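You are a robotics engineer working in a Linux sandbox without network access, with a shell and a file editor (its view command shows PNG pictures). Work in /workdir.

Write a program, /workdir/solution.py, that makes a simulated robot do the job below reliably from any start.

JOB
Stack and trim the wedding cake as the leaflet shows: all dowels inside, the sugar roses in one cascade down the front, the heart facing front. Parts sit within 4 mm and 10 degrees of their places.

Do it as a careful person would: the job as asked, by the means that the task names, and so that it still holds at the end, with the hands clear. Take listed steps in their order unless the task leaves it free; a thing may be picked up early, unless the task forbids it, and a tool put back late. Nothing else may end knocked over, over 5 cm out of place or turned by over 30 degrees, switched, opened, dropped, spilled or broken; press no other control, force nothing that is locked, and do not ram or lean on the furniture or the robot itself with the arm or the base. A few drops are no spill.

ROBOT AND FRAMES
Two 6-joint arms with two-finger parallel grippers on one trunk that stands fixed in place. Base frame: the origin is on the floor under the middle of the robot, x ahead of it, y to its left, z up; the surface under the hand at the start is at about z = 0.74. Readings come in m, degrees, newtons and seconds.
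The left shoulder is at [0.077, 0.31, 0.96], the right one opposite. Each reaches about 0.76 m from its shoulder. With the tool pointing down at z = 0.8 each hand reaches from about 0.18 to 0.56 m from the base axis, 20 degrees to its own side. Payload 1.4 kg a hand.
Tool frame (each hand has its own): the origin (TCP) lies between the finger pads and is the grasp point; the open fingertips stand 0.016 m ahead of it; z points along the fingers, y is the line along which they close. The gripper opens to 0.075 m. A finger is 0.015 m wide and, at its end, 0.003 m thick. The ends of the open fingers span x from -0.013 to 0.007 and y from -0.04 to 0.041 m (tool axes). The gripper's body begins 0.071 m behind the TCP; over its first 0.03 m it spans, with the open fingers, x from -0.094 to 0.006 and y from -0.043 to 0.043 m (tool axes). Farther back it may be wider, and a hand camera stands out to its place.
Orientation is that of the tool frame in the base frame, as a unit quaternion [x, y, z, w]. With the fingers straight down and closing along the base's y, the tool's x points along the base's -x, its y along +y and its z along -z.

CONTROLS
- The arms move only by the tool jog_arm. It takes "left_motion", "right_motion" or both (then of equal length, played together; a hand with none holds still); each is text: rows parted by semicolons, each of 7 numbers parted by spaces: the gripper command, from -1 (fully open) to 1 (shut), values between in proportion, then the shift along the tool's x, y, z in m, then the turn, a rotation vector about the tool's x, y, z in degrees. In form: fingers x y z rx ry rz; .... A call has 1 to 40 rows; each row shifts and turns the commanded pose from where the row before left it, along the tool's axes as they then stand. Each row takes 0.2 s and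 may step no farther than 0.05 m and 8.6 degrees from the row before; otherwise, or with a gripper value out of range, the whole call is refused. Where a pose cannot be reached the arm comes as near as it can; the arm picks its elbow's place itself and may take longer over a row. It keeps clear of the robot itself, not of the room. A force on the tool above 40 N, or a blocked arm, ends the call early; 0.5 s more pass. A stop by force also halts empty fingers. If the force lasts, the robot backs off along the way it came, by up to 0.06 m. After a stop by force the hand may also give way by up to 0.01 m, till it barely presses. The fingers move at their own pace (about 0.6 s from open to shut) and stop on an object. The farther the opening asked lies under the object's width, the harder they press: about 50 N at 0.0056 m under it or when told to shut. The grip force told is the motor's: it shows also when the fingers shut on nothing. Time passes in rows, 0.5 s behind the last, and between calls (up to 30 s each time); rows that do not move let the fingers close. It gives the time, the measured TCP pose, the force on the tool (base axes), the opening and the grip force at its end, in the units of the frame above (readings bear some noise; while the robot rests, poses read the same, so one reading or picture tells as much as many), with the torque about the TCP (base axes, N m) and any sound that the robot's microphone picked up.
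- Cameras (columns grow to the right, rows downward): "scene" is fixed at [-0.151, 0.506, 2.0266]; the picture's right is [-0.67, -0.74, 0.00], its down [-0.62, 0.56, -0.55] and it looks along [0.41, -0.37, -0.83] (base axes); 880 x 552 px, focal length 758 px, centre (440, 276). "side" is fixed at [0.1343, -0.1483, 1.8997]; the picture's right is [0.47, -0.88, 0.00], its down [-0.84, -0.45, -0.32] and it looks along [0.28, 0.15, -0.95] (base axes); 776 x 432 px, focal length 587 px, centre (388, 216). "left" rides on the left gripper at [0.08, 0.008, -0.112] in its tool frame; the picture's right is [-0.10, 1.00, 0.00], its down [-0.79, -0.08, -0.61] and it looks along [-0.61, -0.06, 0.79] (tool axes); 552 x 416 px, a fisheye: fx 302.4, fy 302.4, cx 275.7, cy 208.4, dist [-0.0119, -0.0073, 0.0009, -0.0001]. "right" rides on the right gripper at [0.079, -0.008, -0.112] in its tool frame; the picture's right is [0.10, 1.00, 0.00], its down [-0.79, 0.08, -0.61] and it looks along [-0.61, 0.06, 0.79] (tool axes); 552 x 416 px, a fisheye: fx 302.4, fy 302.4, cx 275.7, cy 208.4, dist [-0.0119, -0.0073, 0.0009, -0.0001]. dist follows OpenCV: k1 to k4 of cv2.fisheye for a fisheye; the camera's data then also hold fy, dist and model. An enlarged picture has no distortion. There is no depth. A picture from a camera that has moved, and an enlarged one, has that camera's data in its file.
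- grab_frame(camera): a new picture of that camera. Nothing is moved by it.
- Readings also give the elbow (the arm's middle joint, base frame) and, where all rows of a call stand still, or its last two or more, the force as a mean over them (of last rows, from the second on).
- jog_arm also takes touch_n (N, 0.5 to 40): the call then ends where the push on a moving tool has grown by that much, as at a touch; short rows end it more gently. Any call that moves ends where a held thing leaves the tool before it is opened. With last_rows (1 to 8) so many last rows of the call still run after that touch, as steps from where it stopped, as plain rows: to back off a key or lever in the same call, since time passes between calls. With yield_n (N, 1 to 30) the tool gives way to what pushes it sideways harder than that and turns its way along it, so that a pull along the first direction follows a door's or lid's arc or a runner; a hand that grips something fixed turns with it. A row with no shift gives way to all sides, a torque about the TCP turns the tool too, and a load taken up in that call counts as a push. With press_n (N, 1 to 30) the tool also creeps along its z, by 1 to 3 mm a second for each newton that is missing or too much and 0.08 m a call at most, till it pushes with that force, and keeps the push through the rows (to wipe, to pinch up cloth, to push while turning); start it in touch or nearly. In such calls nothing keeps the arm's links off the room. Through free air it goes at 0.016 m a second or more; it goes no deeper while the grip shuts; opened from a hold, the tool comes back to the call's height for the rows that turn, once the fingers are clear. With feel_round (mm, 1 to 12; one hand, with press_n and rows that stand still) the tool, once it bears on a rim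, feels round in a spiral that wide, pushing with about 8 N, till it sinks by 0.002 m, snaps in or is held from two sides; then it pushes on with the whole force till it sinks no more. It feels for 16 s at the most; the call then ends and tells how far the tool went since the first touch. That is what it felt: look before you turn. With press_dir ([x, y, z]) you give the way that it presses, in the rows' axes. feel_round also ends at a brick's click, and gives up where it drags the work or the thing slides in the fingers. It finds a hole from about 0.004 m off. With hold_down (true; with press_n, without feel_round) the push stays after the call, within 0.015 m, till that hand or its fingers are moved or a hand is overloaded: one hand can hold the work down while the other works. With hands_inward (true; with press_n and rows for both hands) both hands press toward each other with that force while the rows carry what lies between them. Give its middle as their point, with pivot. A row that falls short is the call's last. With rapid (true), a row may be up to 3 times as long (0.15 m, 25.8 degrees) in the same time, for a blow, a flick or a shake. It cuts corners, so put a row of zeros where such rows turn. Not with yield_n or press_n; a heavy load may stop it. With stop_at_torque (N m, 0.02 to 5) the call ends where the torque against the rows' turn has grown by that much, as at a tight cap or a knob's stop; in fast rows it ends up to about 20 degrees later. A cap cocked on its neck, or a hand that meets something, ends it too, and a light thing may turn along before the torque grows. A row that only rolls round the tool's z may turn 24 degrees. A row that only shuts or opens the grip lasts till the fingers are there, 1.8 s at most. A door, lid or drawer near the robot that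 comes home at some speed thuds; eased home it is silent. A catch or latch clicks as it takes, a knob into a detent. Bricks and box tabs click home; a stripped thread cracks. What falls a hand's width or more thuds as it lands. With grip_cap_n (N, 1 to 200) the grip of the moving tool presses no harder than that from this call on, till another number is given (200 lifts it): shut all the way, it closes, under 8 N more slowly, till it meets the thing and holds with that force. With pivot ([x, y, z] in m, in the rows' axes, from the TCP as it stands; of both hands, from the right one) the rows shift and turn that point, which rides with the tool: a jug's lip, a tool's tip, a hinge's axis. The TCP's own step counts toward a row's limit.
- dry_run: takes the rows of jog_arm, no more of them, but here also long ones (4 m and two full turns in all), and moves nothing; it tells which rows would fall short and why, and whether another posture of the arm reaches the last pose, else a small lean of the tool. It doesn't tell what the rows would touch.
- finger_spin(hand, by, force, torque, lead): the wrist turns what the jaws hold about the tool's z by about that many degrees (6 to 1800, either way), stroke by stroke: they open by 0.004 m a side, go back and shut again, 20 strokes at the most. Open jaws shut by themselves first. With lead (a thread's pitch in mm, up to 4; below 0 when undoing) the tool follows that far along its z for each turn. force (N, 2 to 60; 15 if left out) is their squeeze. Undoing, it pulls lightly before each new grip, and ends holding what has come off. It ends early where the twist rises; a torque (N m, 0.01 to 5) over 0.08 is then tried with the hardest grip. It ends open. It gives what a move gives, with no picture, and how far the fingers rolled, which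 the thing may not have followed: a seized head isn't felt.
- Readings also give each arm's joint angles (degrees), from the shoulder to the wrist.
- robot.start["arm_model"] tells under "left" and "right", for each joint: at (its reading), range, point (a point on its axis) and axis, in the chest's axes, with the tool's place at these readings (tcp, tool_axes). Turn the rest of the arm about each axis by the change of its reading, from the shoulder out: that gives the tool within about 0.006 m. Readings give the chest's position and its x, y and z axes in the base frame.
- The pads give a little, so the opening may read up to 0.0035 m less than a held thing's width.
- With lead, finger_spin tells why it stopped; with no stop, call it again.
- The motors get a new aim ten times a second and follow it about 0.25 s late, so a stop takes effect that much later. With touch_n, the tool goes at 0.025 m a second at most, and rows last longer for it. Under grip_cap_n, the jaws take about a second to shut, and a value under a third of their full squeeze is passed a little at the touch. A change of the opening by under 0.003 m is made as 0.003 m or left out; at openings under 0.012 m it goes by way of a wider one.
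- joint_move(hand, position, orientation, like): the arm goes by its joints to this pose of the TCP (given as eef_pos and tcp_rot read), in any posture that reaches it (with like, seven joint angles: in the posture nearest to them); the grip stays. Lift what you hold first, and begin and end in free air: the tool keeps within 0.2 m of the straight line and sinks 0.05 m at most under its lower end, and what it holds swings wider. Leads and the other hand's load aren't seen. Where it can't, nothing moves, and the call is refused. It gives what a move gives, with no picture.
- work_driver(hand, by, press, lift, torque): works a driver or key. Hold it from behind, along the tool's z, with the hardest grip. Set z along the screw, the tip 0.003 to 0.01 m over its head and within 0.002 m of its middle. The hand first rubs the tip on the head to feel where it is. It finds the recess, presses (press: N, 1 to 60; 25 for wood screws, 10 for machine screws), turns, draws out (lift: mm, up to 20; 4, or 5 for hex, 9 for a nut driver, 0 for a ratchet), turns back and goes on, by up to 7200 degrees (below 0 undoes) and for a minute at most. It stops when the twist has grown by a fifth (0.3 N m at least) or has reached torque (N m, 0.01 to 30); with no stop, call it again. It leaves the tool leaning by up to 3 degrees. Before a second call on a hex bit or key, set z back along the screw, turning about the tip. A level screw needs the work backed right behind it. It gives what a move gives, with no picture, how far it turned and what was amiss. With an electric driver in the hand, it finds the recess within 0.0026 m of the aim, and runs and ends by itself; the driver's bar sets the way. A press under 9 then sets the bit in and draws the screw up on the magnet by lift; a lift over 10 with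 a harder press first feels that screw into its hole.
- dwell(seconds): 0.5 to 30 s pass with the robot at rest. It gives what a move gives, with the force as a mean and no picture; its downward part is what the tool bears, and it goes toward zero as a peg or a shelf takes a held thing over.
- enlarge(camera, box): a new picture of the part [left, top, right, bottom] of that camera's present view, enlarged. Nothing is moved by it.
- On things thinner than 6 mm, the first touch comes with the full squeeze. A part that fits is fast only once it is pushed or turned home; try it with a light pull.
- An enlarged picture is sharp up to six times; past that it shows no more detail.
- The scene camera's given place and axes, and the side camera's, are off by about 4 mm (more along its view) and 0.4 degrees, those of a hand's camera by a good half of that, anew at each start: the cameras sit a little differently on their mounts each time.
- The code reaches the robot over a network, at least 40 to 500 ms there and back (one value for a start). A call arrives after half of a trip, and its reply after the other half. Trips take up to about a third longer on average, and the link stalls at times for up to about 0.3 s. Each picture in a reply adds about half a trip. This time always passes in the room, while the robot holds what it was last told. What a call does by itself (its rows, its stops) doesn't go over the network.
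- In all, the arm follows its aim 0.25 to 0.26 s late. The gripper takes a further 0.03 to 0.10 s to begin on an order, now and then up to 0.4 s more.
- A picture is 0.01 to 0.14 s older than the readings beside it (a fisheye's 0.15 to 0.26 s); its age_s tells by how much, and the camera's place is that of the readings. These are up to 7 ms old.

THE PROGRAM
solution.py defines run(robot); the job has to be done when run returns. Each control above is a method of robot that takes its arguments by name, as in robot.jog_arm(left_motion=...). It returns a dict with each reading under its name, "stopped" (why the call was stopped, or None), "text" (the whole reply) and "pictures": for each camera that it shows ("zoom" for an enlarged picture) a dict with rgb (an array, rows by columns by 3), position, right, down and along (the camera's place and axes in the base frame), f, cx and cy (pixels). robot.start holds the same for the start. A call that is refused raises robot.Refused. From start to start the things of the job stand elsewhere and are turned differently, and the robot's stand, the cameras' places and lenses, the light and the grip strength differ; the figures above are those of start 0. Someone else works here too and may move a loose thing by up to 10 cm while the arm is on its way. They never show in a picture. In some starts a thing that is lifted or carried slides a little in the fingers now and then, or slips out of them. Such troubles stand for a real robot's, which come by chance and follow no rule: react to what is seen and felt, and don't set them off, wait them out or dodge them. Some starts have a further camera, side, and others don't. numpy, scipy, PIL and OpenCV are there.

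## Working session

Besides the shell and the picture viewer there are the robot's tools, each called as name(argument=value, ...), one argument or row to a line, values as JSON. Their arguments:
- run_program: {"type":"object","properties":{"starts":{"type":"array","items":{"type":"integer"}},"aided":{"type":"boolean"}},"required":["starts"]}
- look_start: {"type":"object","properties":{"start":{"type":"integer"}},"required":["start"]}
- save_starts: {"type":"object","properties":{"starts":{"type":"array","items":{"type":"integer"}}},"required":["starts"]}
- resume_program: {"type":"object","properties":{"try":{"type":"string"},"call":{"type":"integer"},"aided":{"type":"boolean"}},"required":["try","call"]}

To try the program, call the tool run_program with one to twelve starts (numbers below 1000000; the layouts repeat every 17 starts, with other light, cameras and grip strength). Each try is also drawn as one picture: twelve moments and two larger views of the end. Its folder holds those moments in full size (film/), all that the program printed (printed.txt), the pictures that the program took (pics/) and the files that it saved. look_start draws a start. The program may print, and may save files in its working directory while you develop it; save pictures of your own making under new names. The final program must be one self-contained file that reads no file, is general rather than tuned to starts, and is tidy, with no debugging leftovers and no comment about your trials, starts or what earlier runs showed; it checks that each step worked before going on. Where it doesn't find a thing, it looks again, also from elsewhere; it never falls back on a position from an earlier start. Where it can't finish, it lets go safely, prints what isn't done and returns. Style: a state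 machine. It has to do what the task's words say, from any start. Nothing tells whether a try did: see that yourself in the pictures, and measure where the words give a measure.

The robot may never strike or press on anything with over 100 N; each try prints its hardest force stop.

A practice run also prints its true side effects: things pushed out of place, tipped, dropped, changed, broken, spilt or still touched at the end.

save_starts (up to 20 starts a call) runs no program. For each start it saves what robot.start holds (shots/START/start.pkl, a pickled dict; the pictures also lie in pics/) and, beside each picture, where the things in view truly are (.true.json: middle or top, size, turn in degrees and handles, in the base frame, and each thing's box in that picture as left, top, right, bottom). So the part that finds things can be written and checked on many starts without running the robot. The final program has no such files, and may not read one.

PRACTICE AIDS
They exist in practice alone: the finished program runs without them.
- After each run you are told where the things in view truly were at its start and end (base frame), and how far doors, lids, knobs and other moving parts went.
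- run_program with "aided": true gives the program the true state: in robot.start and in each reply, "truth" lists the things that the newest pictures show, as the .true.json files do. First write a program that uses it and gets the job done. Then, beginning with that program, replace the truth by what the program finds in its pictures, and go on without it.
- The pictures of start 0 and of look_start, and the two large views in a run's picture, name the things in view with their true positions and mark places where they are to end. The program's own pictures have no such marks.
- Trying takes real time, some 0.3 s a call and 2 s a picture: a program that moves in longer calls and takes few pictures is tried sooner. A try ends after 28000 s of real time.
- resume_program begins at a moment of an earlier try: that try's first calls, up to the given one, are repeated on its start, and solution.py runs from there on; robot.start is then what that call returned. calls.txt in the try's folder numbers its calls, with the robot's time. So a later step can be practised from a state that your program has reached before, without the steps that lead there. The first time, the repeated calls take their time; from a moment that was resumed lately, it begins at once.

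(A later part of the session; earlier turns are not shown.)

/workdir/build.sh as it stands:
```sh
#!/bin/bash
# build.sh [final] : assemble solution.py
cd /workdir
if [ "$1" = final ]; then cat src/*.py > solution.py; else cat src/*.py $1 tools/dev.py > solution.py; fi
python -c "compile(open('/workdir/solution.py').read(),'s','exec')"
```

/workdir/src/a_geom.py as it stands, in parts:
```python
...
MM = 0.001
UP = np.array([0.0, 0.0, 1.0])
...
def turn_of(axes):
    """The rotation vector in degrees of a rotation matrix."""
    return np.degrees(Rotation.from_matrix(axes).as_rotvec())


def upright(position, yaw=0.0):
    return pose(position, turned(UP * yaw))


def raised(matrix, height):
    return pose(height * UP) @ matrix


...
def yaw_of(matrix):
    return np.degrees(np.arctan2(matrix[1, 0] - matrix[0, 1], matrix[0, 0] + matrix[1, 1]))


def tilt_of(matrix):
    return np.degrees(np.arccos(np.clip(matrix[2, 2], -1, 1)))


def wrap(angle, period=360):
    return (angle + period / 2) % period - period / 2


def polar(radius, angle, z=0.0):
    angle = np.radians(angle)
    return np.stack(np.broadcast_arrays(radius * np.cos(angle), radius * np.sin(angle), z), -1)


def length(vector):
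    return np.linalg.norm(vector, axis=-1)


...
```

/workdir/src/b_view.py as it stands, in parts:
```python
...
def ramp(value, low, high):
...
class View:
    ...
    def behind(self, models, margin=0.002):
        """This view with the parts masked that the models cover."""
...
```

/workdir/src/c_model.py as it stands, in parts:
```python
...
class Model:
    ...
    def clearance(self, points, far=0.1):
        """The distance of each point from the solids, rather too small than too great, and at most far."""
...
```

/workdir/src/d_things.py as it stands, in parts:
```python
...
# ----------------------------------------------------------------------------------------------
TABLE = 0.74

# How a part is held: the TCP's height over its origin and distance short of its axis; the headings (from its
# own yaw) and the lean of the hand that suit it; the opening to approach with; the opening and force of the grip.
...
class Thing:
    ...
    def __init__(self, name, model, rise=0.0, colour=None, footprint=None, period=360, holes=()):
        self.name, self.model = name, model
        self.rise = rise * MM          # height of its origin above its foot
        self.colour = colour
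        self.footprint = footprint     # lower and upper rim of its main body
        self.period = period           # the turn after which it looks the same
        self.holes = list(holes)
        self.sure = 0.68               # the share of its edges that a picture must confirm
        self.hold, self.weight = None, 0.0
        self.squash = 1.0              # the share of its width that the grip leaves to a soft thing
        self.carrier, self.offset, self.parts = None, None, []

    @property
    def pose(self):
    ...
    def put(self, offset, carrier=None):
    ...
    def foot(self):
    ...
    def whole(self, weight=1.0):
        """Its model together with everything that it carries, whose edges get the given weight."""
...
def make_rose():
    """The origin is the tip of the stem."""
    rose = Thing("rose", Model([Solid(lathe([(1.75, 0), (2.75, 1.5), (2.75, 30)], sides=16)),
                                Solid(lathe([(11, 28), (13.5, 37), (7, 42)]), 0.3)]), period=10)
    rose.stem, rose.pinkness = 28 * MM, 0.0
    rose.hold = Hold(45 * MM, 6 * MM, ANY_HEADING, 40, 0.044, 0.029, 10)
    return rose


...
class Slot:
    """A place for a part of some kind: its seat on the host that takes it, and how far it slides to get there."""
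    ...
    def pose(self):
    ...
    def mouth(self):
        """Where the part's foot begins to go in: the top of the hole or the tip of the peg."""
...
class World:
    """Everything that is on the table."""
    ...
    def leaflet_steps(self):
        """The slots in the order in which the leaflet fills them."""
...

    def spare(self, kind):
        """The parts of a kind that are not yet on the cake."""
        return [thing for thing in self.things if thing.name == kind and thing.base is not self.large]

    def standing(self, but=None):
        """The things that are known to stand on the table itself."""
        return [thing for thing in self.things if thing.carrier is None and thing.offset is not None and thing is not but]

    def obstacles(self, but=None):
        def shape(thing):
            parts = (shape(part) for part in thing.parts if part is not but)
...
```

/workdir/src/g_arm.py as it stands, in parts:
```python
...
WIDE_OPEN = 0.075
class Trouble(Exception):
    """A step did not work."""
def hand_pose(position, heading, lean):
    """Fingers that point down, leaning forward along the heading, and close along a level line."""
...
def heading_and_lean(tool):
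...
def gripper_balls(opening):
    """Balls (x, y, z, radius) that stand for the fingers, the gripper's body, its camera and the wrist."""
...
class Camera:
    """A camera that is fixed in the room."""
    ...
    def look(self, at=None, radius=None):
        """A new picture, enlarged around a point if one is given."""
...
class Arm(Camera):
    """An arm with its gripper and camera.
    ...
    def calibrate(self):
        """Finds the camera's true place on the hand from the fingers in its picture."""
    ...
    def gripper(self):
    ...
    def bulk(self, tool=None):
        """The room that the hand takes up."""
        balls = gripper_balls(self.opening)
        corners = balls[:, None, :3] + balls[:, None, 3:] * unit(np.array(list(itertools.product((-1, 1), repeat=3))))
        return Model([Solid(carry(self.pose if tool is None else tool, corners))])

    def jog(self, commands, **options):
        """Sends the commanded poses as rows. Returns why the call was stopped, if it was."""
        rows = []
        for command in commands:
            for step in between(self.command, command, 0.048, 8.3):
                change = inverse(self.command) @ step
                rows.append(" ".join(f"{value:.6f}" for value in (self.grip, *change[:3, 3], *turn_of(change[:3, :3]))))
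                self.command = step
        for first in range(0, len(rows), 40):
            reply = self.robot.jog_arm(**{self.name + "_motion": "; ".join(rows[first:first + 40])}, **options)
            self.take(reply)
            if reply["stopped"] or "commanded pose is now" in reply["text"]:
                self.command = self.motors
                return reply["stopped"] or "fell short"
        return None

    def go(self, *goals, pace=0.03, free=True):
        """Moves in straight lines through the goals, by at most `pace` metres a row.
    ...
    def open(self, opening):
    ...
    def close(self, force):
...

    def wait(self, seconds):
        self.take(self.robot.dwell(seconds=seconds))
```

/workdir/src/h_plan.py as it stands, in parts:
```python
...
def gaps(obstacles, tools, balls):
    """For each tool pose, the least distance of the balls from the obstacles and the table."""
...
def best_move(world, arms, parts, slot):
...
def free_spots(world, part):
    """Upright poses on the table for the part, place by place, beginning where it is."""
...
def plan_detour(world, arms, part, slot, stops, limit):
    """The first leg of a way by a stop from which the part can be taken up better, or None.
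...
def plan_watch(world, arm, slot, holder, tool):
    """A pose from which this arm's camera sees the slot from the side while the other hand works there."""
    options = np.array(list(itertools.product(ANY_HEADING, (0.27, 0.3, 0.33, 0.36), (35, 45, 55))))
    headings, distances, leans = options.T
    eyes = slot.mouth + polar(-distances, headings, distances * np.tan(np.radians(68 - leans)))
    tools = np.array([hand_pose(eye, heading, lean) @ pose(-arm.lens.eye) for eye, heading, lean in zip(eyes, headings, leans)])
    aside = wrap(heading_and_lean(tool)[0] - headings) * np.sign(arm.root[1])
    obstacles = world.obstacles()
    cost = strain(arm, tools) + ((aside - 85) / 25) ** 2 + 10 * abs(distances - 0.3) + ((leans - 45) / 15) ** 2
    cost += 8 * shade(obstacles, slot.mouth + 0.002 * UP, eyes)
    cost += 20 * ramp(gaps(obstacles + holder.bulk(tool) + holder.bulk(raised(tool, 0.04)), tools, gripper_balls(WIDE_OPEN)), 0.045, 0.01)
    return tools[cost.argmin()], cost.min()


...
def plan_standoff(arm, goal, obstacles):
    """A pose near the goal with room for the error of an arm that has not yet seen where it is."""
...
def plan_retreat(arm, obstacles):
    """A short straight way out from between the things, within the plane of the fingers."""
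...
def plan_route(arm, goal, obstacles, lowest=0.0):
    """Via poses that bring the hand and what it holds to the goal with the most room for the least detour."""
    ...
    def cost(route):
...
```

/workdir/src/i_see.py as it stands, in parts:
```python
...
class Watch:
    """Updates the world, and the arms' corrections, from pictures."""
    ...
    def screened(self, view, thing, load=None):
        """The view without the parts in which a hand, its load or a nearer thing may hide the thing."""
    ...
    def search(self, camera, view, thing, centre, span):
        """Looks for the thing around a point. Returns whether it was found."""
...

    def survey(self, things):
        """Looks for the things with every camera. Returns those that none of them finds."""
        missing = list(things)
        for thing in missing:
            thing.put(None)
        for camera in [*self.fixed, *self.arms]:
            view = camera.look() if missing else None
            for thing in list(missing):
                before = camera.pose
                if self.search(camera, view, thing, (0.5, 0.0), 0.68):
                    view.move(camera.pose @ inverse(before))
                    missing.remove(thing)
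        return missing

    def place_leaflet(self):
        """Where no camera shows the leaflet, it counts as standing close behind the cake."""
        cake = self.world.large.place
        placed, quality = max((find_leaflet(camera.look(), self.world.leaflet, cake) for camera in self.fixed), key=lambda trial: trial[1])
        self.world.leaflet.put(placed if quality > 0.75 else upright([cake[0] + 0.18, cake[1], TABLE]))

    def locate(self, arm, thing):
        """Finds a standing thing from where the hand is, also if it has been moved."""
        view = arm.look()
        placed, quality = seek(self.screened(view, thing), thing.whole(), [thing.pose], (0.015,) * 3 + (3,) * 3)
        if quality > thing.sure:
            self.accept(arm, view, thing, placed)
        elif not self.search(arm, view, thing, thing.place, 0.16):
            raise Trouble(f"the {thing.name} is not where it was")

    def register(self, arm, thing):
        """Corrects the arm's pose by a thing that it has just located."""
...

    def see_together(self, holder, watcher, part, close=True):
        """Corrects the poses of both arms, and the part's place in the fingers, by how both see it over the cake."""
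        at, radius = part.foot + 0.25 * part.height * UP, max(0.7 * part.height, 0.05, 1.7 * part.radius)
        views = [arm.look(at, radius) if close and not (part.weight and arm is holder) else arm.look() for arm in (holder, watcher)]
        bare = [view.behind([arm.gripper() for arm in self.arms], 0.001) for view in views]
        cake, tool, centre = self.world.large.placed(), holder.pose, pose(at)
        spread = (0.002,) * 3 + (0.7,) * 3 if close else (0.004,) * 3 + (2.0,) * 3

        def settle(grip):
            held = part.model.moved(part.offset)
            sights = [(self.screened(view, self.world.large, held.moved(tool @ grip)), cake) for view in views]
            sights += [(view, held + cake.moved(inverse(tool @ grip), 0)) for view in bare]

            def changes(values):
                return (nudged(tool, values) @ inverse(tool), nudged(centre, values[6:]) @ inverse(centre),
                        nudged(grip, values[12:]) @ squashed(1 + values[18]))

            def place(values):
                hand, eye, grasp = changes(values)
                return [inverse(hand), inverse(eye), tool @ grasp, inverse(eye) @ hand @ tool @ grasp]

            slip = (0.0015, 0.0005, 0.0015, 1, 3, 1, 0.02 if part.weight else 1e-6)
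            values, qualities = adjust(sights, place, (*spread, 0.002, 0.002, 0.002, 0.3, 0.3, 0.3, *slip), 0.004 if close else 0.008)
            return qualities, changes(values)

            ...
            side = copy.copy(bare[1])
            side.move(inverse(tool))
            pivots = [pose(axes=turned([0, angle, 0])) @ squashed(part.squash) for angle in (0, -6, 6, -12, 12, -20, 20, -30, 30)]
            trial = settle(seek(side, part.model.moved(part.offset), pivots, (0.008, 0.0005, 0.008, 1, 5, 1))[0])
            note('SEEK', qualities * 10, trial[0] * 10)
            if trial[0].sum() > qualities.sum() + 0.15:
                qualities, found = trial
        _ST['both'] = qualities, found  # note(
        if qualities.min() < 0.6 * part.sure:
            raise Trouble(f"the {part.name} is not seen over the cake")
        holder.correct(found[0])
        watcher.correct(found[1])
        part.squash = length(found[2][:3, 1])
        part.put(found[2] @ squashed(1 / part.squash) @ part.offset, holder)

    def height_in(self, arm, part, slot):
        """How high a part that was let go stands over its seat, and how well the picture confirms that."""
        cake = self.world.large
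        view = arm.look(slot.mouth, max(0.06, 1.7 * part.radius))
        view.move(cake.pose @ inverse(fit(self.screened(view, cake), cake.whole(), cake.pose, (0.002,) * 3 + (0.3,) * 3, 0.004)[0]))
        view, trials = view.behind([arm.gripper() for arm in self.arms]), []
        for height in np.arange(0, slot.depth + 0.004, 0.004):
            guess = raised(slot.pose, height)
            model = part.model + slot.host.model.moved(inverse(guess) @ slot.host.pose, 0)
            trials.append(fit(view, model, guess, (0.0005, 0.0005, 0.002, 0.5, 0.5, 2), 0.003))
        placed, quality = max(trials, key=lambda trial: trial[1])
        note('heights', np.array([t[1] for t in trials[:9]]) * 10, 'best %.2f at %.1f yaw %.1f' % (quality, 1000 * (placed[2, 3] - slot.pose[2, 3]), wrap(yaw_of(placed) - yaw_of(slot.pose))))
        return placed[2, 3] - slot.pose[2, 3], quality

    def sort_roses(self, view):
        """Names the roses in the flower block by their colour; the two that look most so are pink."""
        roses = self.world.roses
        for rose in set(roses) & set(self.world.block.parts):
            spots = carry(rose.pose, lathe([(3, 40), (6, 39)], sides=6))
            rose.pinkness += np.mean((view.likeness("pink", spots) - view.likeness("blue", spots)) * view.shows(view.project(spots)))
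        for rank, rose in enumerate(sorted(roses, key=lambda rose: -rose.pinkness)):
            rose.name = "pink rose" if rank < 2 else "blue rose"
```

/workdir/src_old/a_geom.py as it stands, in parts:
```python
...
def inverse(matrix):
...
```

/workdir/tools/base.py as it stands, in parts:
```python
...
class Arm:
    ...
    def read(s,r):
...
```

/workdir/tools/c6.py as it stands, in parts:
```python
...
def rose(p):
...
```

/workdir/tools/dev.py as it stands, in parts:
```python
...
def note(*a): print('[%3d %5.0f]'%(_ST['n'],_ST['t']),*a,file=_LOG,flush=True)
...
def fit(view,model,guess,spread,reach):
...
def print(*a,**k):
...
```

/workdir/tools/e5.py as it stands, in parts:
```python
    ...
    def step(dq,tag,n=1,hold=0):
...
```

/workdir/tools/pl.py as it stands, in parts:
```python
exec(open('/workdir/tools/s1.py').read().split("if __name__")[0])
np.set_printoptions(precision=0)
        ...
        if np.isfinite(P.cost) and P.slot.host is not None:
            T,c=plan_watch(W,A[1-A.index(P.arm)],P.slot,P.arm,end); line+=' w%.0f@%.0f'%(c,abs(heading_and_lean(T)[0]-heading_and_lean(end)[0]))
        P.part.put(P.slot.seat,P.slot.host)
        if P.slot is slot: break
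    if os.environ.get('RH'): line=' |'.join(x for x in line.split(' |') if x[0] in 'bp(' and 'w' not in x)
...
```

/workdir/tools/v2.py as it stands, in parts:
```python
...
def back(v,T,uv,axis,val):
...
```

```bash
cd /workdir && cat > tools/ed.py <<'E'
def sub(path, old, new, count=1):
    path='/workdir/'+path; s=open(path).read(); assert old in s, (path, old[:70]); open(path,'w').write(s.replace(old,new,count))
def between(path, a, b, new):
    path='/workdir/'+path; s=open(path).read(); i=s.index(a); j=s.index(b,i) if b else len(s); open(path,'w').write(s[:i]+new+s[j:])
E
cat > src/j_work.py <<'E'
# ----------------------------------------------------------------------------------------------
# The work
# ----------------------------------------------------------------------------------------------
MOST_SETBACKS = 6    # for one step of the leaflet
LOOKOUTS = [(0.27, 0.2, 1.12, -10, 15), (0.27, 0.44, 1.06, 20, 15), (0.2, 0.3, 1.08, -35, 0), (0.45, 0.36, 1.08, -45, 15)]


class Job:
    """A state machine: each state is a method that does one step, checks it and returns the next state."""

    def __init__(self, robot):
        self.robot, self.world = robot, World()
        self.arms = [Arm(robot, "left"), Arm(robot, "right")]
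        fixed = [Camera(robot, name) for name in ("scene", "side") if name in robot.start["pictures"]]
        self.watch = Watch(self.world, fixed, self.arms)
        self.todo = self.world.leaflet_steps()
        self.arm = self.part = self.slot = self.grasp = self.spin = self.origin = None
        self.setbacks = self.entries = 0

    def run(self, state):
        while state is not None:
            try:
                state = state()
            except (Trouble, self.robot.Refused) as trouble:
                print(f"In step '{state.__name__}': {trouble}.")
                self.setbacks += 1
                state = self.recover if self.setbacks <= MOST_SETBACKS else self.give_up if self.setbacks <= MOST_SETBACKS + 2 else self.report

    # Moves

    def other(self, arm):
        return self.arms[1 - self.arms.index(arm)]

    def obstacles(self, arm):
        other = self.other(arm)
        return sum((part.placed() for part in other.parts), self.world.obstacles() + other.bulk())

    @staticmethod
    def move(arm, *goals, **options):
        """Returns whether the arm went all the way."""
        stopped = arm.go(*goals, **options) or ""
        for part in arm.parts:
            if arm.opening < 0.5 * part.hold.width:
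                arm.release(None)
                raise Trouble(f"the {part.name} has slipped out of the fingers")
        if "force" in stopped or "block" in stopped:
            raise Trouble(f"the {arm.name} arm has met something")
        return not stopped

    def travel(self, arm, goal, pace=0.035, lowest=0.0):
        for _ in range(3):
            if self.move(arm, *plan_route(arm, goal, self.obstacles(arm), lowest), pace=pace):
                return
        raise Trouble(f"the {arm.name} arm does not get there")

    def near(self, arm, goal):
        self.travel(arm, plan_standoff(arm, goal, self.obstacles(arm)))

    def hover(self, arm, x, y, z, heading, lean, lowest=0.0):
        """Goes to a pose that is given for the left hand, and mirrored for the right."""
        side = np.sign(arm.root[1])
        goal = hand_pose([x, y * side, z], heading * side, lean)
        if length(goal[:3, 3] - arm.pose[:3, 3]) > 0.02 or abs(heading_and_lean(arm.pose)[0] - heading * side) > 10:
            self.travel(arm, goal, lowest=lowest)

    def rest(self, arm, lowest=0.0):
        self.hover(arm, 0.27, 0.44, 1.04, -25, 15, lowest)

    def retreat(self, arm):
        self.move(arm, plan_retreat(arm, self.obstacles(arm)), pace=0.015)

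    def tool_over(self, height):
        """The tool pose that holds the part so high over its seat."""
        return raised(self.slot.pose @ upright((0, 0, 0), self.spin), height) @ inverse(self.part.offset)

    def steer(self, height, **options):
        """Brings the part's foot so high over the slot's mouth; a small turn is not worth the play that it stirs up."""
        goal = self.tool_over(self.slot.depth + height)
        if length(turn_of(goal[:3, :3].T @ self.arm.pose[:3, :3])) < 2.2:
            goal = pose(self.slot.mouth + height * UP - self.part.foot) @ self.arm.pose
        self.move(self.arm, goal, **options)

    def miss(self, rough=False):
        """Looks with both hands how far the part's foot is from the slot's mouth."""
        part, slot = self.part, self.slot
        self.watch.see_together(self.arm, self.other(self.arm), part, slot, rough)
        miss = part.foot - slot.mouth
        note('miss', miss * 1000, 'tilt %.1f yaw %.1f' % (tilt_of(part.pose), wrap(yaw_of(part.pose) - yaw_of(slot.pose) - self.spin)))
        return miss

    def squeeze(self):
        """Closes the fingers; on a soft part they press harder step by step, till it gives as much as it can without a dent."""
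        arm, hold = self.arm, self.part.hold
        for force in np.arange(hold.force, hold.force + 8, 0.7):
            arm.close(force)
            if not self.part.weight:
                return
            arm.wait(1)
            if arm.opening < hold.width + 0.0001:
                return

    # States

    def prepare(self):
        """Finds the cameras' places on the hands, and takes a first look before anything moves."""
        for arm in self.arms:
            arm.calibrate()
        self.watch.survey(self.world.unknown(), [*self.watch.fixed, *self.arms])
        return self.survey

    def survey(self):
        """Looks for the things whose place is not known, if need be from several places."""
        world, watch = self.world, self.watch
        for arm in self.arms:
            self.rest(arm, 1.02)
        watch.survey(world.unknown(), [*watch.fixed, *self.arms])
        for lookout, arm in itertools.product(LOOKOUTS, self.arms):
            if world.unknown():
                self.hover(arm, *lookout, lowest=1.06)
                watch.survey(world.unknown(), [arm, *watch.fixed])
                self.rest(arm, 1.06)
        if world.unknown():
            raise Trouble("not found: " + ", ".join(thing.name for thing in world.unknown()))
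        if world.leaflet.offset is None:
            watch.place_leaflet()
        return self.choose

    def choose(self):
        """Picks the part, the arm and the grasp for the leaflet's next step."""
        if not self.todo:
            return self.finish
        world, slot = self.world, self.todo[0]
        plan = best_move(world, self.arms, world.spare(slot.kind), slot)
        if plan.cost > 3 and "dowel" not in slot.kind:
            alike = [later for later in self.todo[1:] if (later.kind, later.host) == (slot.kind, slot.host)]
            stops = [alike] if slot.is_hole else free_spots(world, plan.part)
            plan = plan_detour(world, self.arms, plan.part, slot, stops, min(plan.cost - 1.5, 20)) or plan
        if np.isinf(plan.cost):
            raise Trouble(f"no arm can bring the {slot}")
        cost, self.arm, self.part, self.slot, self.grasp, self.spin = plan
        note('plan', self.slot.kind, self.slot is slot, self.arm.name, '%.1f' % cost, np.array(heading_and_lean(self.part.pose @ self.grasp)), self.spin)
        return self.approach

    def approach(self):
        """Brings the hand near the part, and looks whether it is still where it was."""
        arm, part = self.arm, self.part
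        self.rest(self.other(arm))
        expected = part.pose
        self.near(arm, raised(part.pose @ self.grasp, part.height - part.rise - part.hold.height + 0.045))
        self.watch.locate(arm, part.base)
        moved = length(part.place - expected[:3, 3]) > 0.025 or abs(wrap(yaw_of(part.pose) - yaw_of(expected))) > 12
        return self.choose if moved or part.name != self.slot.kind else self.grip

    def grip(self):
        """Brings the fingers around the part under the eye of their camera, closes them and lifts."""
        arm, part = self.arm, self.part
        goal = part.pose @ self.grasp
        arm.open(part.hold.opening)
        self.travel(arm, raised(goal, 0.025), 0.02)
        self.watch.register(arm, part.base)
        for tries, height in enumerate((0.007, 0, 0, 0, 0, 0, 0, 0, 0)):
            self.move(arm, raised(goal, height), pace=0.01)
            self.watch.register(arm, part.base)
            miss = (inverse(goal) @ arm.pose)[:3, 3]
            note('grasp miss', miss * 1000)
            if np.all(abs(miss) < np.array([0.002, 0.0013, 0.002]) + 0.0002 * tries):
                break
        else:
            raise Trouble(f"the fingers do not get around the {part.name}")
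        self.squeeze()
        if arm.opening < 0.7 * part.hold.width:
            raise Trouble(f"the fingers have missed the {part.name}")
        self.origin = Slot(part.name, None, part.pose)
        offset = inverse(arm.pose) @ part.pose
        offset[1, 3] -= (offset @ self.grasp)[1, 3]
        arm.hold(part, offset)
        self.move(arm, raised(arm.pose, 0.012 if self.slot.host is None else 0.03), pace=0.01, free=False)
        return self.set_down if self.slot.host is None else self.carry

    def set_down(self):
        """Stands the part on the table, turned so that it can be taken up better."""
        arm = self.arm
        if length(self.slot.pose[:3, 3] - self.part.place) > 0.03:
            self.travel(arm, self.tool_over(0.02))
        else:
            turn = heading_and_lean(self.tool_over(0))[0] - heading_and_lean(arm.pose)[0]
            self.move(arm, *[self.part.pose @ upright((0, 0, 0), share * turn) @ inverse(self.part.offset) for share in (1 / 3, 2 / 3)],
                      self.tool_over(0.012))
        arm.load = 0.0
        self.move(arm, self.tool_over(-0.002), pace=0.005, free=False)
        return self.release

    def carry(self):
        """Brings the part over its slot, and the other hand to where it sees that from the side."""
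        arm, watcher, slot = self.arm, self.other(self.arm), self.slot
        self.rest(watcher)
        self.near(arm, self.tool_over(slot.depth + 0.025))
        self.watch.locate(arm, self.world.large)
        watcher.open(WIDE_OPEN)
        self.travel(watcher, plan_watch(self.world, watcher, slot, arm, self.tool_over(slot.depth))[0])
        self.watch.locate(watcher, self.world.large)
        self.miss(rough=True)
        self.travel(arm, self.tool_over(slot.depth + 0.012), 0.015)
        self.miss(rough=True)
        self.entries = 0
        return self.align

    def align(self):
        """Steers till the part's foot is seen just over the mouth."""
        for tries in range(12):
            self.steer(0.004, pace=0.006)
            miss = self.miss()
            if length(miss[:2]) < (0.0008 if self.slot.is_hole else 0.001) + 0.0001 * tries and miss[2] < 0.007:
                return self.enter
        raise Trouble(f"the {self.part.name} does not come to rest over its place")

    def enter(self):
        """Lowers the part a little way, and looks whether it goes in."""
        way_in = min(0.008, self.slot.depth - self.slot.let_go)
        self.steer(-way_in, pace=0.004, free=False)
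        miss = self.miss()
        if self.part.weight and miss[2] < 0.0005 and length(miss[:2]) < 0.0018:
            return self.release
        if miss[2] < -0.4 * way_in and length(miss[:2]) < 0.0015 + 0.2 * way_in:
            return self.seat
        self.entries += 1
        if self.entries > 4:
            raise Trouble(f"the {self.part.name} does not go in")
        self.steer(0.008, pace=0.006, free=False)
        self.miss()
        return self.align

    def seat(self):
        """Lowers the part till the hole or the peg guides it for good."""
        slot = self.slot
        self.steer(slot.let_go - slot.depth, pace=0.005, free=False)
        if self.part.foot[2] > slot.mouth[2] - 0.5 * (slot.depth - slot.let_go):
            raise Trouble(f"the {self.part.name} sticks")
        return self.release

    def release(self):
        """Opens the fingers, on a tier gently so that it slides down its peg, and draws the hand back."""
        arm, part, slot = self.arm, self.part, self.slot
        if part.weight and slot.host is not None:
            arm.open(arm.opening + 0.0005)
        arm.open(max(part.hold.width + 0.009, 0.03) if slot.is_hole else part.hold.opening)
        arm.release(slot.seat, slot.host)
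        self.retreat(arm)
        return self.check

    def check(self):
        """Looks whether the part has come to rest on its seat. If it stands too high, it is set anew."""
        arm, part, slot = self.arm, self.part, self.slot
        if slot.host is None:
            self.watch.locate(arm, part)
            return self.choose
        height = self.watch.height_in([self.other(arm), arm], part, slot)
        if height > 0.003:
            part.put(raised(slot.seat, height), slot.host)
            raise Trouble(f"the {part.name} stands {height / MM:.0f} mm too high")
        if slot is self.todo[0]:
            self.todo.pop(0)
            part.done, self.setbacks = True, 0
        return self.choose

    def recover(self):
        """Goes on with the part if it is still held; else clears the hand and looks around anew."""
        arm, part, slot = self.arm, self.part, self.slot
        if arm is not None and arm.parts:
            height = 0.012 if slot.host is None else np.clip(slot.mouth[2] + 0.02 - part.foot[2], 0.005, 0.05)
            self.move(arm, raised(arm.pose, height), pace=0.01, free=False)
            return self.set_down if slot.host is None else self.carry
        if arm is not None:
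            arm.open(max(arm.opening, part.hold.opening))
            self.retreat(arm)
            self.arm = None
        return self.survey

    def give_up(self):
        """Takes a part that is still held back to where it came from."""
        arm = self.arm
        if arm is not None and arm.parts:
            self.slot, self.spin = self.origin, 0
            self.move(arm, raised(arm.pose, 0.04), pace=0.01, free=False)
            self.set_down()
            self.release()
        return self.finish

    def finish(self):
        for arm in self.arms:
            self.rest(arm)
        return self.report

    def report(self):
        print("Not done: " + ", ".join(map(str, self.todo)) + "." if self.todo else "The cake is finished.")


def run(robot):
    job = Job(robot)
    job.run(job.prepare)
E
python - <<'E'
import sys; sys.path.insert(0,'/workdir/tools')
from ed import *
A='src/g_arm.py'
sub(A,'''"commanded pose is now" in reply["text"]:''','''"commanded pose is now" in reply["text"] or "out of reach" in reply["text"]:''')
sub(A,'''    def wait(self''','''    def hold(self, part, offset):
        """Notes that the fingers have taken the part."""
        part.put(offset, self)
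        self.load, part.squash = part.weight, self.opening / PEG_DIAGONAL if part.weight else 1.0

    def release(self, offset, carrier=None):
        """Notes that the part has left the fingers, and where it is now (None: unknown)."""
        self.load, self.parts[0].squash = 0.0, 1.0
        self.parts[0].put(offset, carrier)

    def wait(self''')
T='src/d_things.py'
sub(T,'TABLE = 0.74\n','TABLE = 0.74\nPEG_DIAGONAL = 0.0168\n')
sub(T,'rose.stem, rose.pinkness = 28 * MM, 0.0','rose.stem, rose.pinkness, rose.sure = 26 * MM, 0.0, 0.6')
sub(T,"self.carrier, self.offset, self.parts = None, None, []","self.carrier, self.offset, self.parts = None, None, []\n        self.done = False")
between(T,'    def spare(','    def standing','''    def spare(self, kind):
        """The parts of a kind that have yet to be set; one that is already somewhere on the cake comes first."""
        parts = [thing for thing in self.things if thing.name == kind and not thing.done]
        return [part for part in parts if part.base is self.large] or parts

    def unknown(self):
        """The things that have to be found."""
        return [thing for thing in self.things if thing.offset is None and thing is not self.leaflet]

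''')
S='src/i_see.py'
between(S,'    def survey(','    def place_leaflet','''    def survey(self, things, cameras):
        """Looks for the things all over the table, with one camera after the other."""
        for camera in cameras:
            missing = [thing for thing in things if thing.offset is None and thing.footprint is not None]
            view = camera.look() if missing else None
            for thing in missing:
                before = camera.pose
                if self.search(camera, view, thing, (0.5, 0.0), 0.68):
                    view.move(camera.pose @ inverse(before))

''')
sub(S,'''        elif not self.search(arm, view, thing, thing.place, 0.16):
''','''        elif not self.search(arm, view, thing, thing.place, 0.16):
            if thing is not self.world.large:
                thing.put(None)
''')
sub(S,'def see_together(self, holder, watcher, part, close=True):','def see_together(self, holder, watcher, part, slot, rough):')
between(S,'        at, radius = part.foot + 0.25','        bare =','''        at = (part.foot + slot.mouth) / 2 + 0.25 * part.height * UP
        radius = max(0.7 * part.height, 0.05, 1.7 * part.radius) + 0.6 * length(part.foot - slot.mouth) + 0.015 * rough
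        views = [holder.look() if part.weight else holder.look(at, radius), watcher.look(at, radius)]
''')
sub(S,"spread = (0.002,) * 3 + (0.7,) * 3 if close else (0.004,) * 3 + (2.0,) * 3","spread = (0.004,) * 3 + (2.0,) * 3 if rough else (0.002,) * 3 + (0.7,) * 3")
sub(S,"0.004 if close else 0.008","0.008 if rough else 0.004")
sub(S,"if qualities.min() < 0.6 * part.sure:","if qualities[:2].min() < 0.35 or qualities[2:].min() < 0.6 * part.sure:")
between(S,'    def height_in','    def sort_roses','''    def height_in(self, arms, part, slot):
        """How high a part that was let go stands over its seat. A dowel that is all the way in does not show."""
        cake = self.world.large
        for arm in arms:
            view = arm.look(slot.mouth, max(0.06, 1.7 * part.radius))
            view.move(cake.pose @ inverse(fit(self.screened(view, cake), cake.whole(), cake.pose, (0.002,) * 3 + (0.3,) * 3, 0.004)[0]))
            view, trials = view.behind([arm.gripper() for arm in self.arms]), []
            for height in np.arange(0, slot.depth + 0.004, 0.004):
                guess = raised(slot.pose, height)
                model = part.model + slot.host.model.moved(inverse(guess) @ slot.host.pose, 0)
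                trials.append(fit(view, model, guess, (0.0005, 0.0005, 0.002, 0.5, 0.5, 2), 0.003))
            placed, quality = max(trials, key=lambda trial: trial[1])
            note('heights', np.array([t[1] for t in trials[:9]]) * 10, 'best %.2f at %.1f yaw %.1f' % (quality, 1000 * (placed[2, 3] - slot.pose[2, 3]), wrap(yaw_of(placed) - yaw_of(slot.pose))))
            height = placed[2, 3] - slot.pose[2, 3]
            if quality > (0.85 if height > 0.003 else 0.5) * part.sure:
                return height
            if "dowel" in part.name:
                return 0.0
        note('UNSEEN')
        return 0.0

''')
between('src/h_plan.py','    cost += 20 * ramp(gaps(obstacles + holder.bulk(tool)','    return tools[cost.argmin()], cost.min()','''    drawn_back = pose(polar(-0.05, heading_and_lean(tool)[0], 0.04)) @ tool
    hand = holder.bulk() + holder.bulk(tool) + holder.bulk(drawn_back)
    cost += 20 * ramp(gaps(obstacles, tools, gripper_balls(WIDE_OPEN)), 0.045, 0.01)
    cost += 10 * ramp(gaps(hand, tools, gripper_balls(WIDE_OPEN)), 0.05, 0.0)
''')
sub('src/h_plan.py','(0.27, 0.3, 0.33, 0.36), (35, 45, 55)','(0.27, 0.3, 0.33, 0.36, 0.4), (35, 45, 55)')
E
grep -n "def gaps" -A4 src/h_plan.py; ./build.sh; (python tools/pl.py 0 1 9 > my/pl0.txt 2>&1 & python tools/pl.py 6 15 16 > my/pl1.txt 2>&1; wait); cat my/pl[01].txt | sort -n | sed 's/ [-0-9]*>[-0-9/]*//g'
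```

```text
4:def gaps(obstacles, tools, balls):
5-    """For each tool pose, the least distance of the balls from the obstacles and the table."""
6-    centres = np.einsum("...ij,nj->...ni", tools[..., :3, :3], balls[:, :3]) + tools[..., None, :3, 3]
7-    return (np.minimum(obstacles.clearance(centres), centres[..., 2] - TABLE) - balls[:, 3]).min(-1)
8-
 0 l0.3 w0@80 linf linf linf |(inf [0. 0.]) l0.6 |m l0.5 w0@85 l2.0 w1@80 linf linf |s r0.0 w0@85 |b r3.2 w3@60 |p r1.4 w1@80 |b l3.5 w1@70 |p r3.8 w1@80 |b r3.2 w0@90 |h r2.3 w1@100 22s
 1 l0.0 w0@80 linf linf linf |m l2.0 w3@55 l1.7 w0@80 linf linf |s l0.3 w0@85 |b l1.0 w1@90 |p l0.9 w0@90 |b l3.5 w1@80 |p l3.9 w1@80 |b r3.3 w0@90 |(inf [0. 0.]) r1.6 |h r1.1 w1@100 26s
 6 l0.0 w0@80 linf linf linf |m l0.2 w0@85 l1.7 w0@80 linf linf |s r0.2 w0@85 |b r5.1 w3@60 |p r1.6 w1@70 |b l3.6 w1@80 |p l3.9 w2@60 |b r3.2 w0@90 |h r4.4 w1@100 42s
 9 l0.0 w0@80 linf linf linf |(inf [0. 0.]) l1.1 |m l0.3 w0@85 l1.7 w1@80 linf linf |s r0.2 w0@85 |b r5.1 w4@50 |p r1.5 w1@70 |b l3.5 w1@80 |p l3.8 w2@60 |b r3.2 w0@90 |h r4.3 w1@100 40s
15 l0.1 w1@80 linf linf linf |m l0.4 w0@85 l1.8 w0@80 linf linf |s l0.3 w0@85 |b l1.3 w0@90 |p l1.1 w0@80 |b l3.4 w1@80 |p l3.7 w1@70 |b r3.2 w1@90 |h r7.7 w2@110 29s
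16 l0.0 w0@80 linf linf linf |(inf [0. 0.]) l0.7 |m l0.3 w0@85 l1.7 w0@80 linf linf |s r0.2 w0@85 |(6 [-19.  23.]) r1.0 w1@80 |b l3.4 w1@90 |p r1.5 w2@70 |b l3.4 w1@80 |p l3.8 w1@70 |b r3.2 w0@90 |h l1.7 w1@100 20s
```

```bash
cd /workdir && python - <<'E'
import sys; sys.path.insert(0,'/workdir/tools')
from ed import *
P='src/h_plan.py'
sub(P,'def gaps(obstacles, tools, balls):','def gaps(obstacles, tools, balls, far=0.1):')
sub(P,'obstacles.clearance(centres), centres','obstacles.clearance(centres, far), centres')
sub(P,'10 * ramp(gaps(hand, tools, gripper_balls(WIDE_OPEN)), 0.05, 0.0)','10 * ramp(gaps(hand, tools, gripper_balls(WIDE_OPEN), 0.14), 0.07, 0.0)')
sub('tools/pl.py',"        if P.slot is slot: break","        if P.slot is slot: P.part.done=True; break")
sub('tools/pl.py',"line+=' w%.0f@%.0f'%(c,abs(heading_and_lean(T)[0]-heading_and_lean(end)[0]))","line+=' w%.0f@%.0f,%.0f'%(c,abs(heading_and_lean(T)[0]-heading_and_lean(end)[0]),100*length((carry(T,A[0].lens.eye)-P.slot.mouth)[:2]))")
E
./build.sh; (python tools/pl.py 0 1 9 > my/pl0.txt 2>&1 & python tools/pl.py 6 15 16 > my/pl1.txt 2>&1; wait); cat my/pl[01].txt | sort -n | sed 's/ [-0-9]*>[-0-9/]*//g' | cut -c60-
```

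```text
 |(inf [0. 0.]) l0.6 |m l0.5 w0@85,30 l2.0 w0@80,30 r1.5 w0@90,30 l1.2 w0@90,30 |s r0.0 w0@85,30 |b r3.2 w3@60,30 |p r1.4 w1@80,30 |b r0.9 w0@80,30 |p r1.1 w0@80,30 |b r0.8 w0@90,30 |h r2.3 w1@100,30 23s
|m l2.0 w3@55,33 l1.7 w0@80,30 l1.5 w0@80,30 l1.3 w0@90,30 |s l0.3 w0@85,30 |b l1.0 w0@90,30 |p l0.9 w0@90,30 |b l1.1 w0@80,30 |p r1.3 w1@70,30 |b r0.8 w0@90,30 |(4 [0. 0.]) r1.1 |h r1.1 w1@100,27 26s
 |m l0.2 w0@85,30 l1.7 w0@80,30 l1.4 w1@90,30 l1.2 w0@90,30 |s r0.2 w0@85,30 |b r5.1 w4@60,30 |p r1.6 w1@70,30 |b r1.0 w0@80,30 |p r1.2 w0@80,30 |b r0.8 w0@90,30 |h r4.4 w1@100,30 42s
 |(inf [0. 0.]) l1.1 |m l0.3 w0@85,30 l1.7 w0@80,30 r1.4 w0@90,30 l1.2 w0@90,30 |s r0.2 w0@85,30 |b r5.1 w4@50,33 |p r1.5 w1@70,30 |b r1.0 w0@80,30 |p r1.1 w0@80,30 |b r0.8 w0@90,30 |h r4.3 w1@100,27 41s
 |m l0.4 w0@85,30 l1.8 w0@80,30 l1.5 w0@80,30 l1.2 w0@90,30 |s l0.3 w0@85,30 |b l1.3 w0@90,30 |p l1.1 w0@80,30 |b r1.0 w0@80,30 |p r1.1 w0@80,30 |b r0.8 w1@90,40 |h r7.7 w3@120,36 31s
 |(inf [0. 0.]) l0.7 |m l0.3 w0@85,30 l1.7 w0@80,30 l1.5 w0@90,30 l1.2 w0@90,30 |s r0.2 w0@85,30 |(6 [-19.  23.]) r1.0 w0@80,30 |b l3.4 w0@90,30 |p r1.5 w1@70,30 |b r1.0 w0@80,30 |p r1.2 w0@80,30 |b r0.8 w0@90,30 |h l1.7 w1@100,30 21s
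```

```bash
cd /workdir && python - <<'E'
import sys; sys.path.insert(0,'/workdir/tools')
from ed import *
sub('src/g_arm.py','itertools.product((-1, 1), repeat=3)','itertools.product((-1, 0, 1), repeat=3)')
sub('src/h_plan.py','0.14), 0.07, 0.0)','0.14), 0.06, 0.0)')
sub('tools/pl.py',"line+=' w%.0f@%.0f,%.0f'%(c,","B=gripper_balls(.075); H=gripper_balls(.035); dk=pose(polar(-0.05,heading_and_lean(end)[0],0.06))@end; gp=(length(carry(T,B[:,:3])[:,None]-carry(dk,H[:,:3]))-B[:,3:]-H[:,3]).min(); line+=' w%.0f g%.0f l%.0f @%.0f,%.0f'%(c,gp*100,heading_and_lean(T)[1],")
E
./build.sh; (python tools/pl.py 0 1 > my/pl0.txt 2>&1 & python tools/pl.py 9 15 > my/pl1.txt 2>&1; wait); cat my/pl[01].txt | sort -n | sed 's/ [-0-9]*>[-0-9/]*//g' | cut -c90-
```

```text
0 |(inf [0. 0.]) l0.6 |m l0.5 w0 g8 l45 @85,30 l2.0 w0 g9 l45 @80,30 r1.5 w0 g10 l45 @90,30 l1.2 w0 g10 l45 @90,30 |s r0.0 w0 g9 l45 @85,30 |b r3.2 w3 g7 l55 @60,30 |p r1.4 w1 g8 l45 @80,30 |b r0.9 w0 g8 l45 @80,30 |p r1.1 w0 g8 l45 @80,30 |b r0.8 w0 g9 l45 @90,30 |h r2.3 w1 g12 l55 @100,30 23s
0,30 |m l2.0 w3 g10 l55 @55,33 l1.7 w0 g8 l45 @80,30 l1.5 w0 g9 l45 @80,30 l1.3 w0 g10 l45 @90,30 |s l0.3 w0 g9 l45 @85,30 |b l1.0 w0 g9 l45 @90,30 |p l0.9 w0 g9 l45 @90,30 |b l1.1 w0 g8 l45 @80,30 |p r1.3 w1 g7 l45 @70,30 |b r0.8 w0 g9 l45 @90,30 |(4 [0. 0.]) r1.1 |h r1.1 w1 g7 l45 @100,27 25s
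0 |(inf [0. 0.]) l1.1 |m l0.3 w0 g9 l45 @85,30 l1.7 w0 g8 l45 @80,30 r1.4 w0 g10 l45 @90,30 l1.2 w0 g10 l45 @90,30 |s r0.2 w0 g9 l45 @85,30 |b r5.1 w4 g7 l55 @50,33 |p r1.5 w1 g7 l45 @70,30 |b r1.0 w0 g8 l45 @80,30 |p r1.1 w0 g8 l45 @80,30 |b r0.8 w0 g9 l45 @90,30 |h r4.3 w1 g7 l45 @100,27 43s
,30 |m l0.4 w0 g9 l45 @85,30 l1.8 w0 g8 l45 @80,30 l1.5 w0 g9 l45 @80,30 l1.2 w0 g10 l45 @90,30 |s l0.3 w0 g9 l45 @85,30 |b l1.3 w0 g9 l45 @90,30 |p l1.1 w0 g8 l45 @80,30 |b r1.0 w0 g8 l45 @80,30 |p r1.1 w0 g8 l45 @80,30 |b r0.8 w1 g20 l45 @90,40 |h r7.7 w3 g20 l45 @120,36 18s
```

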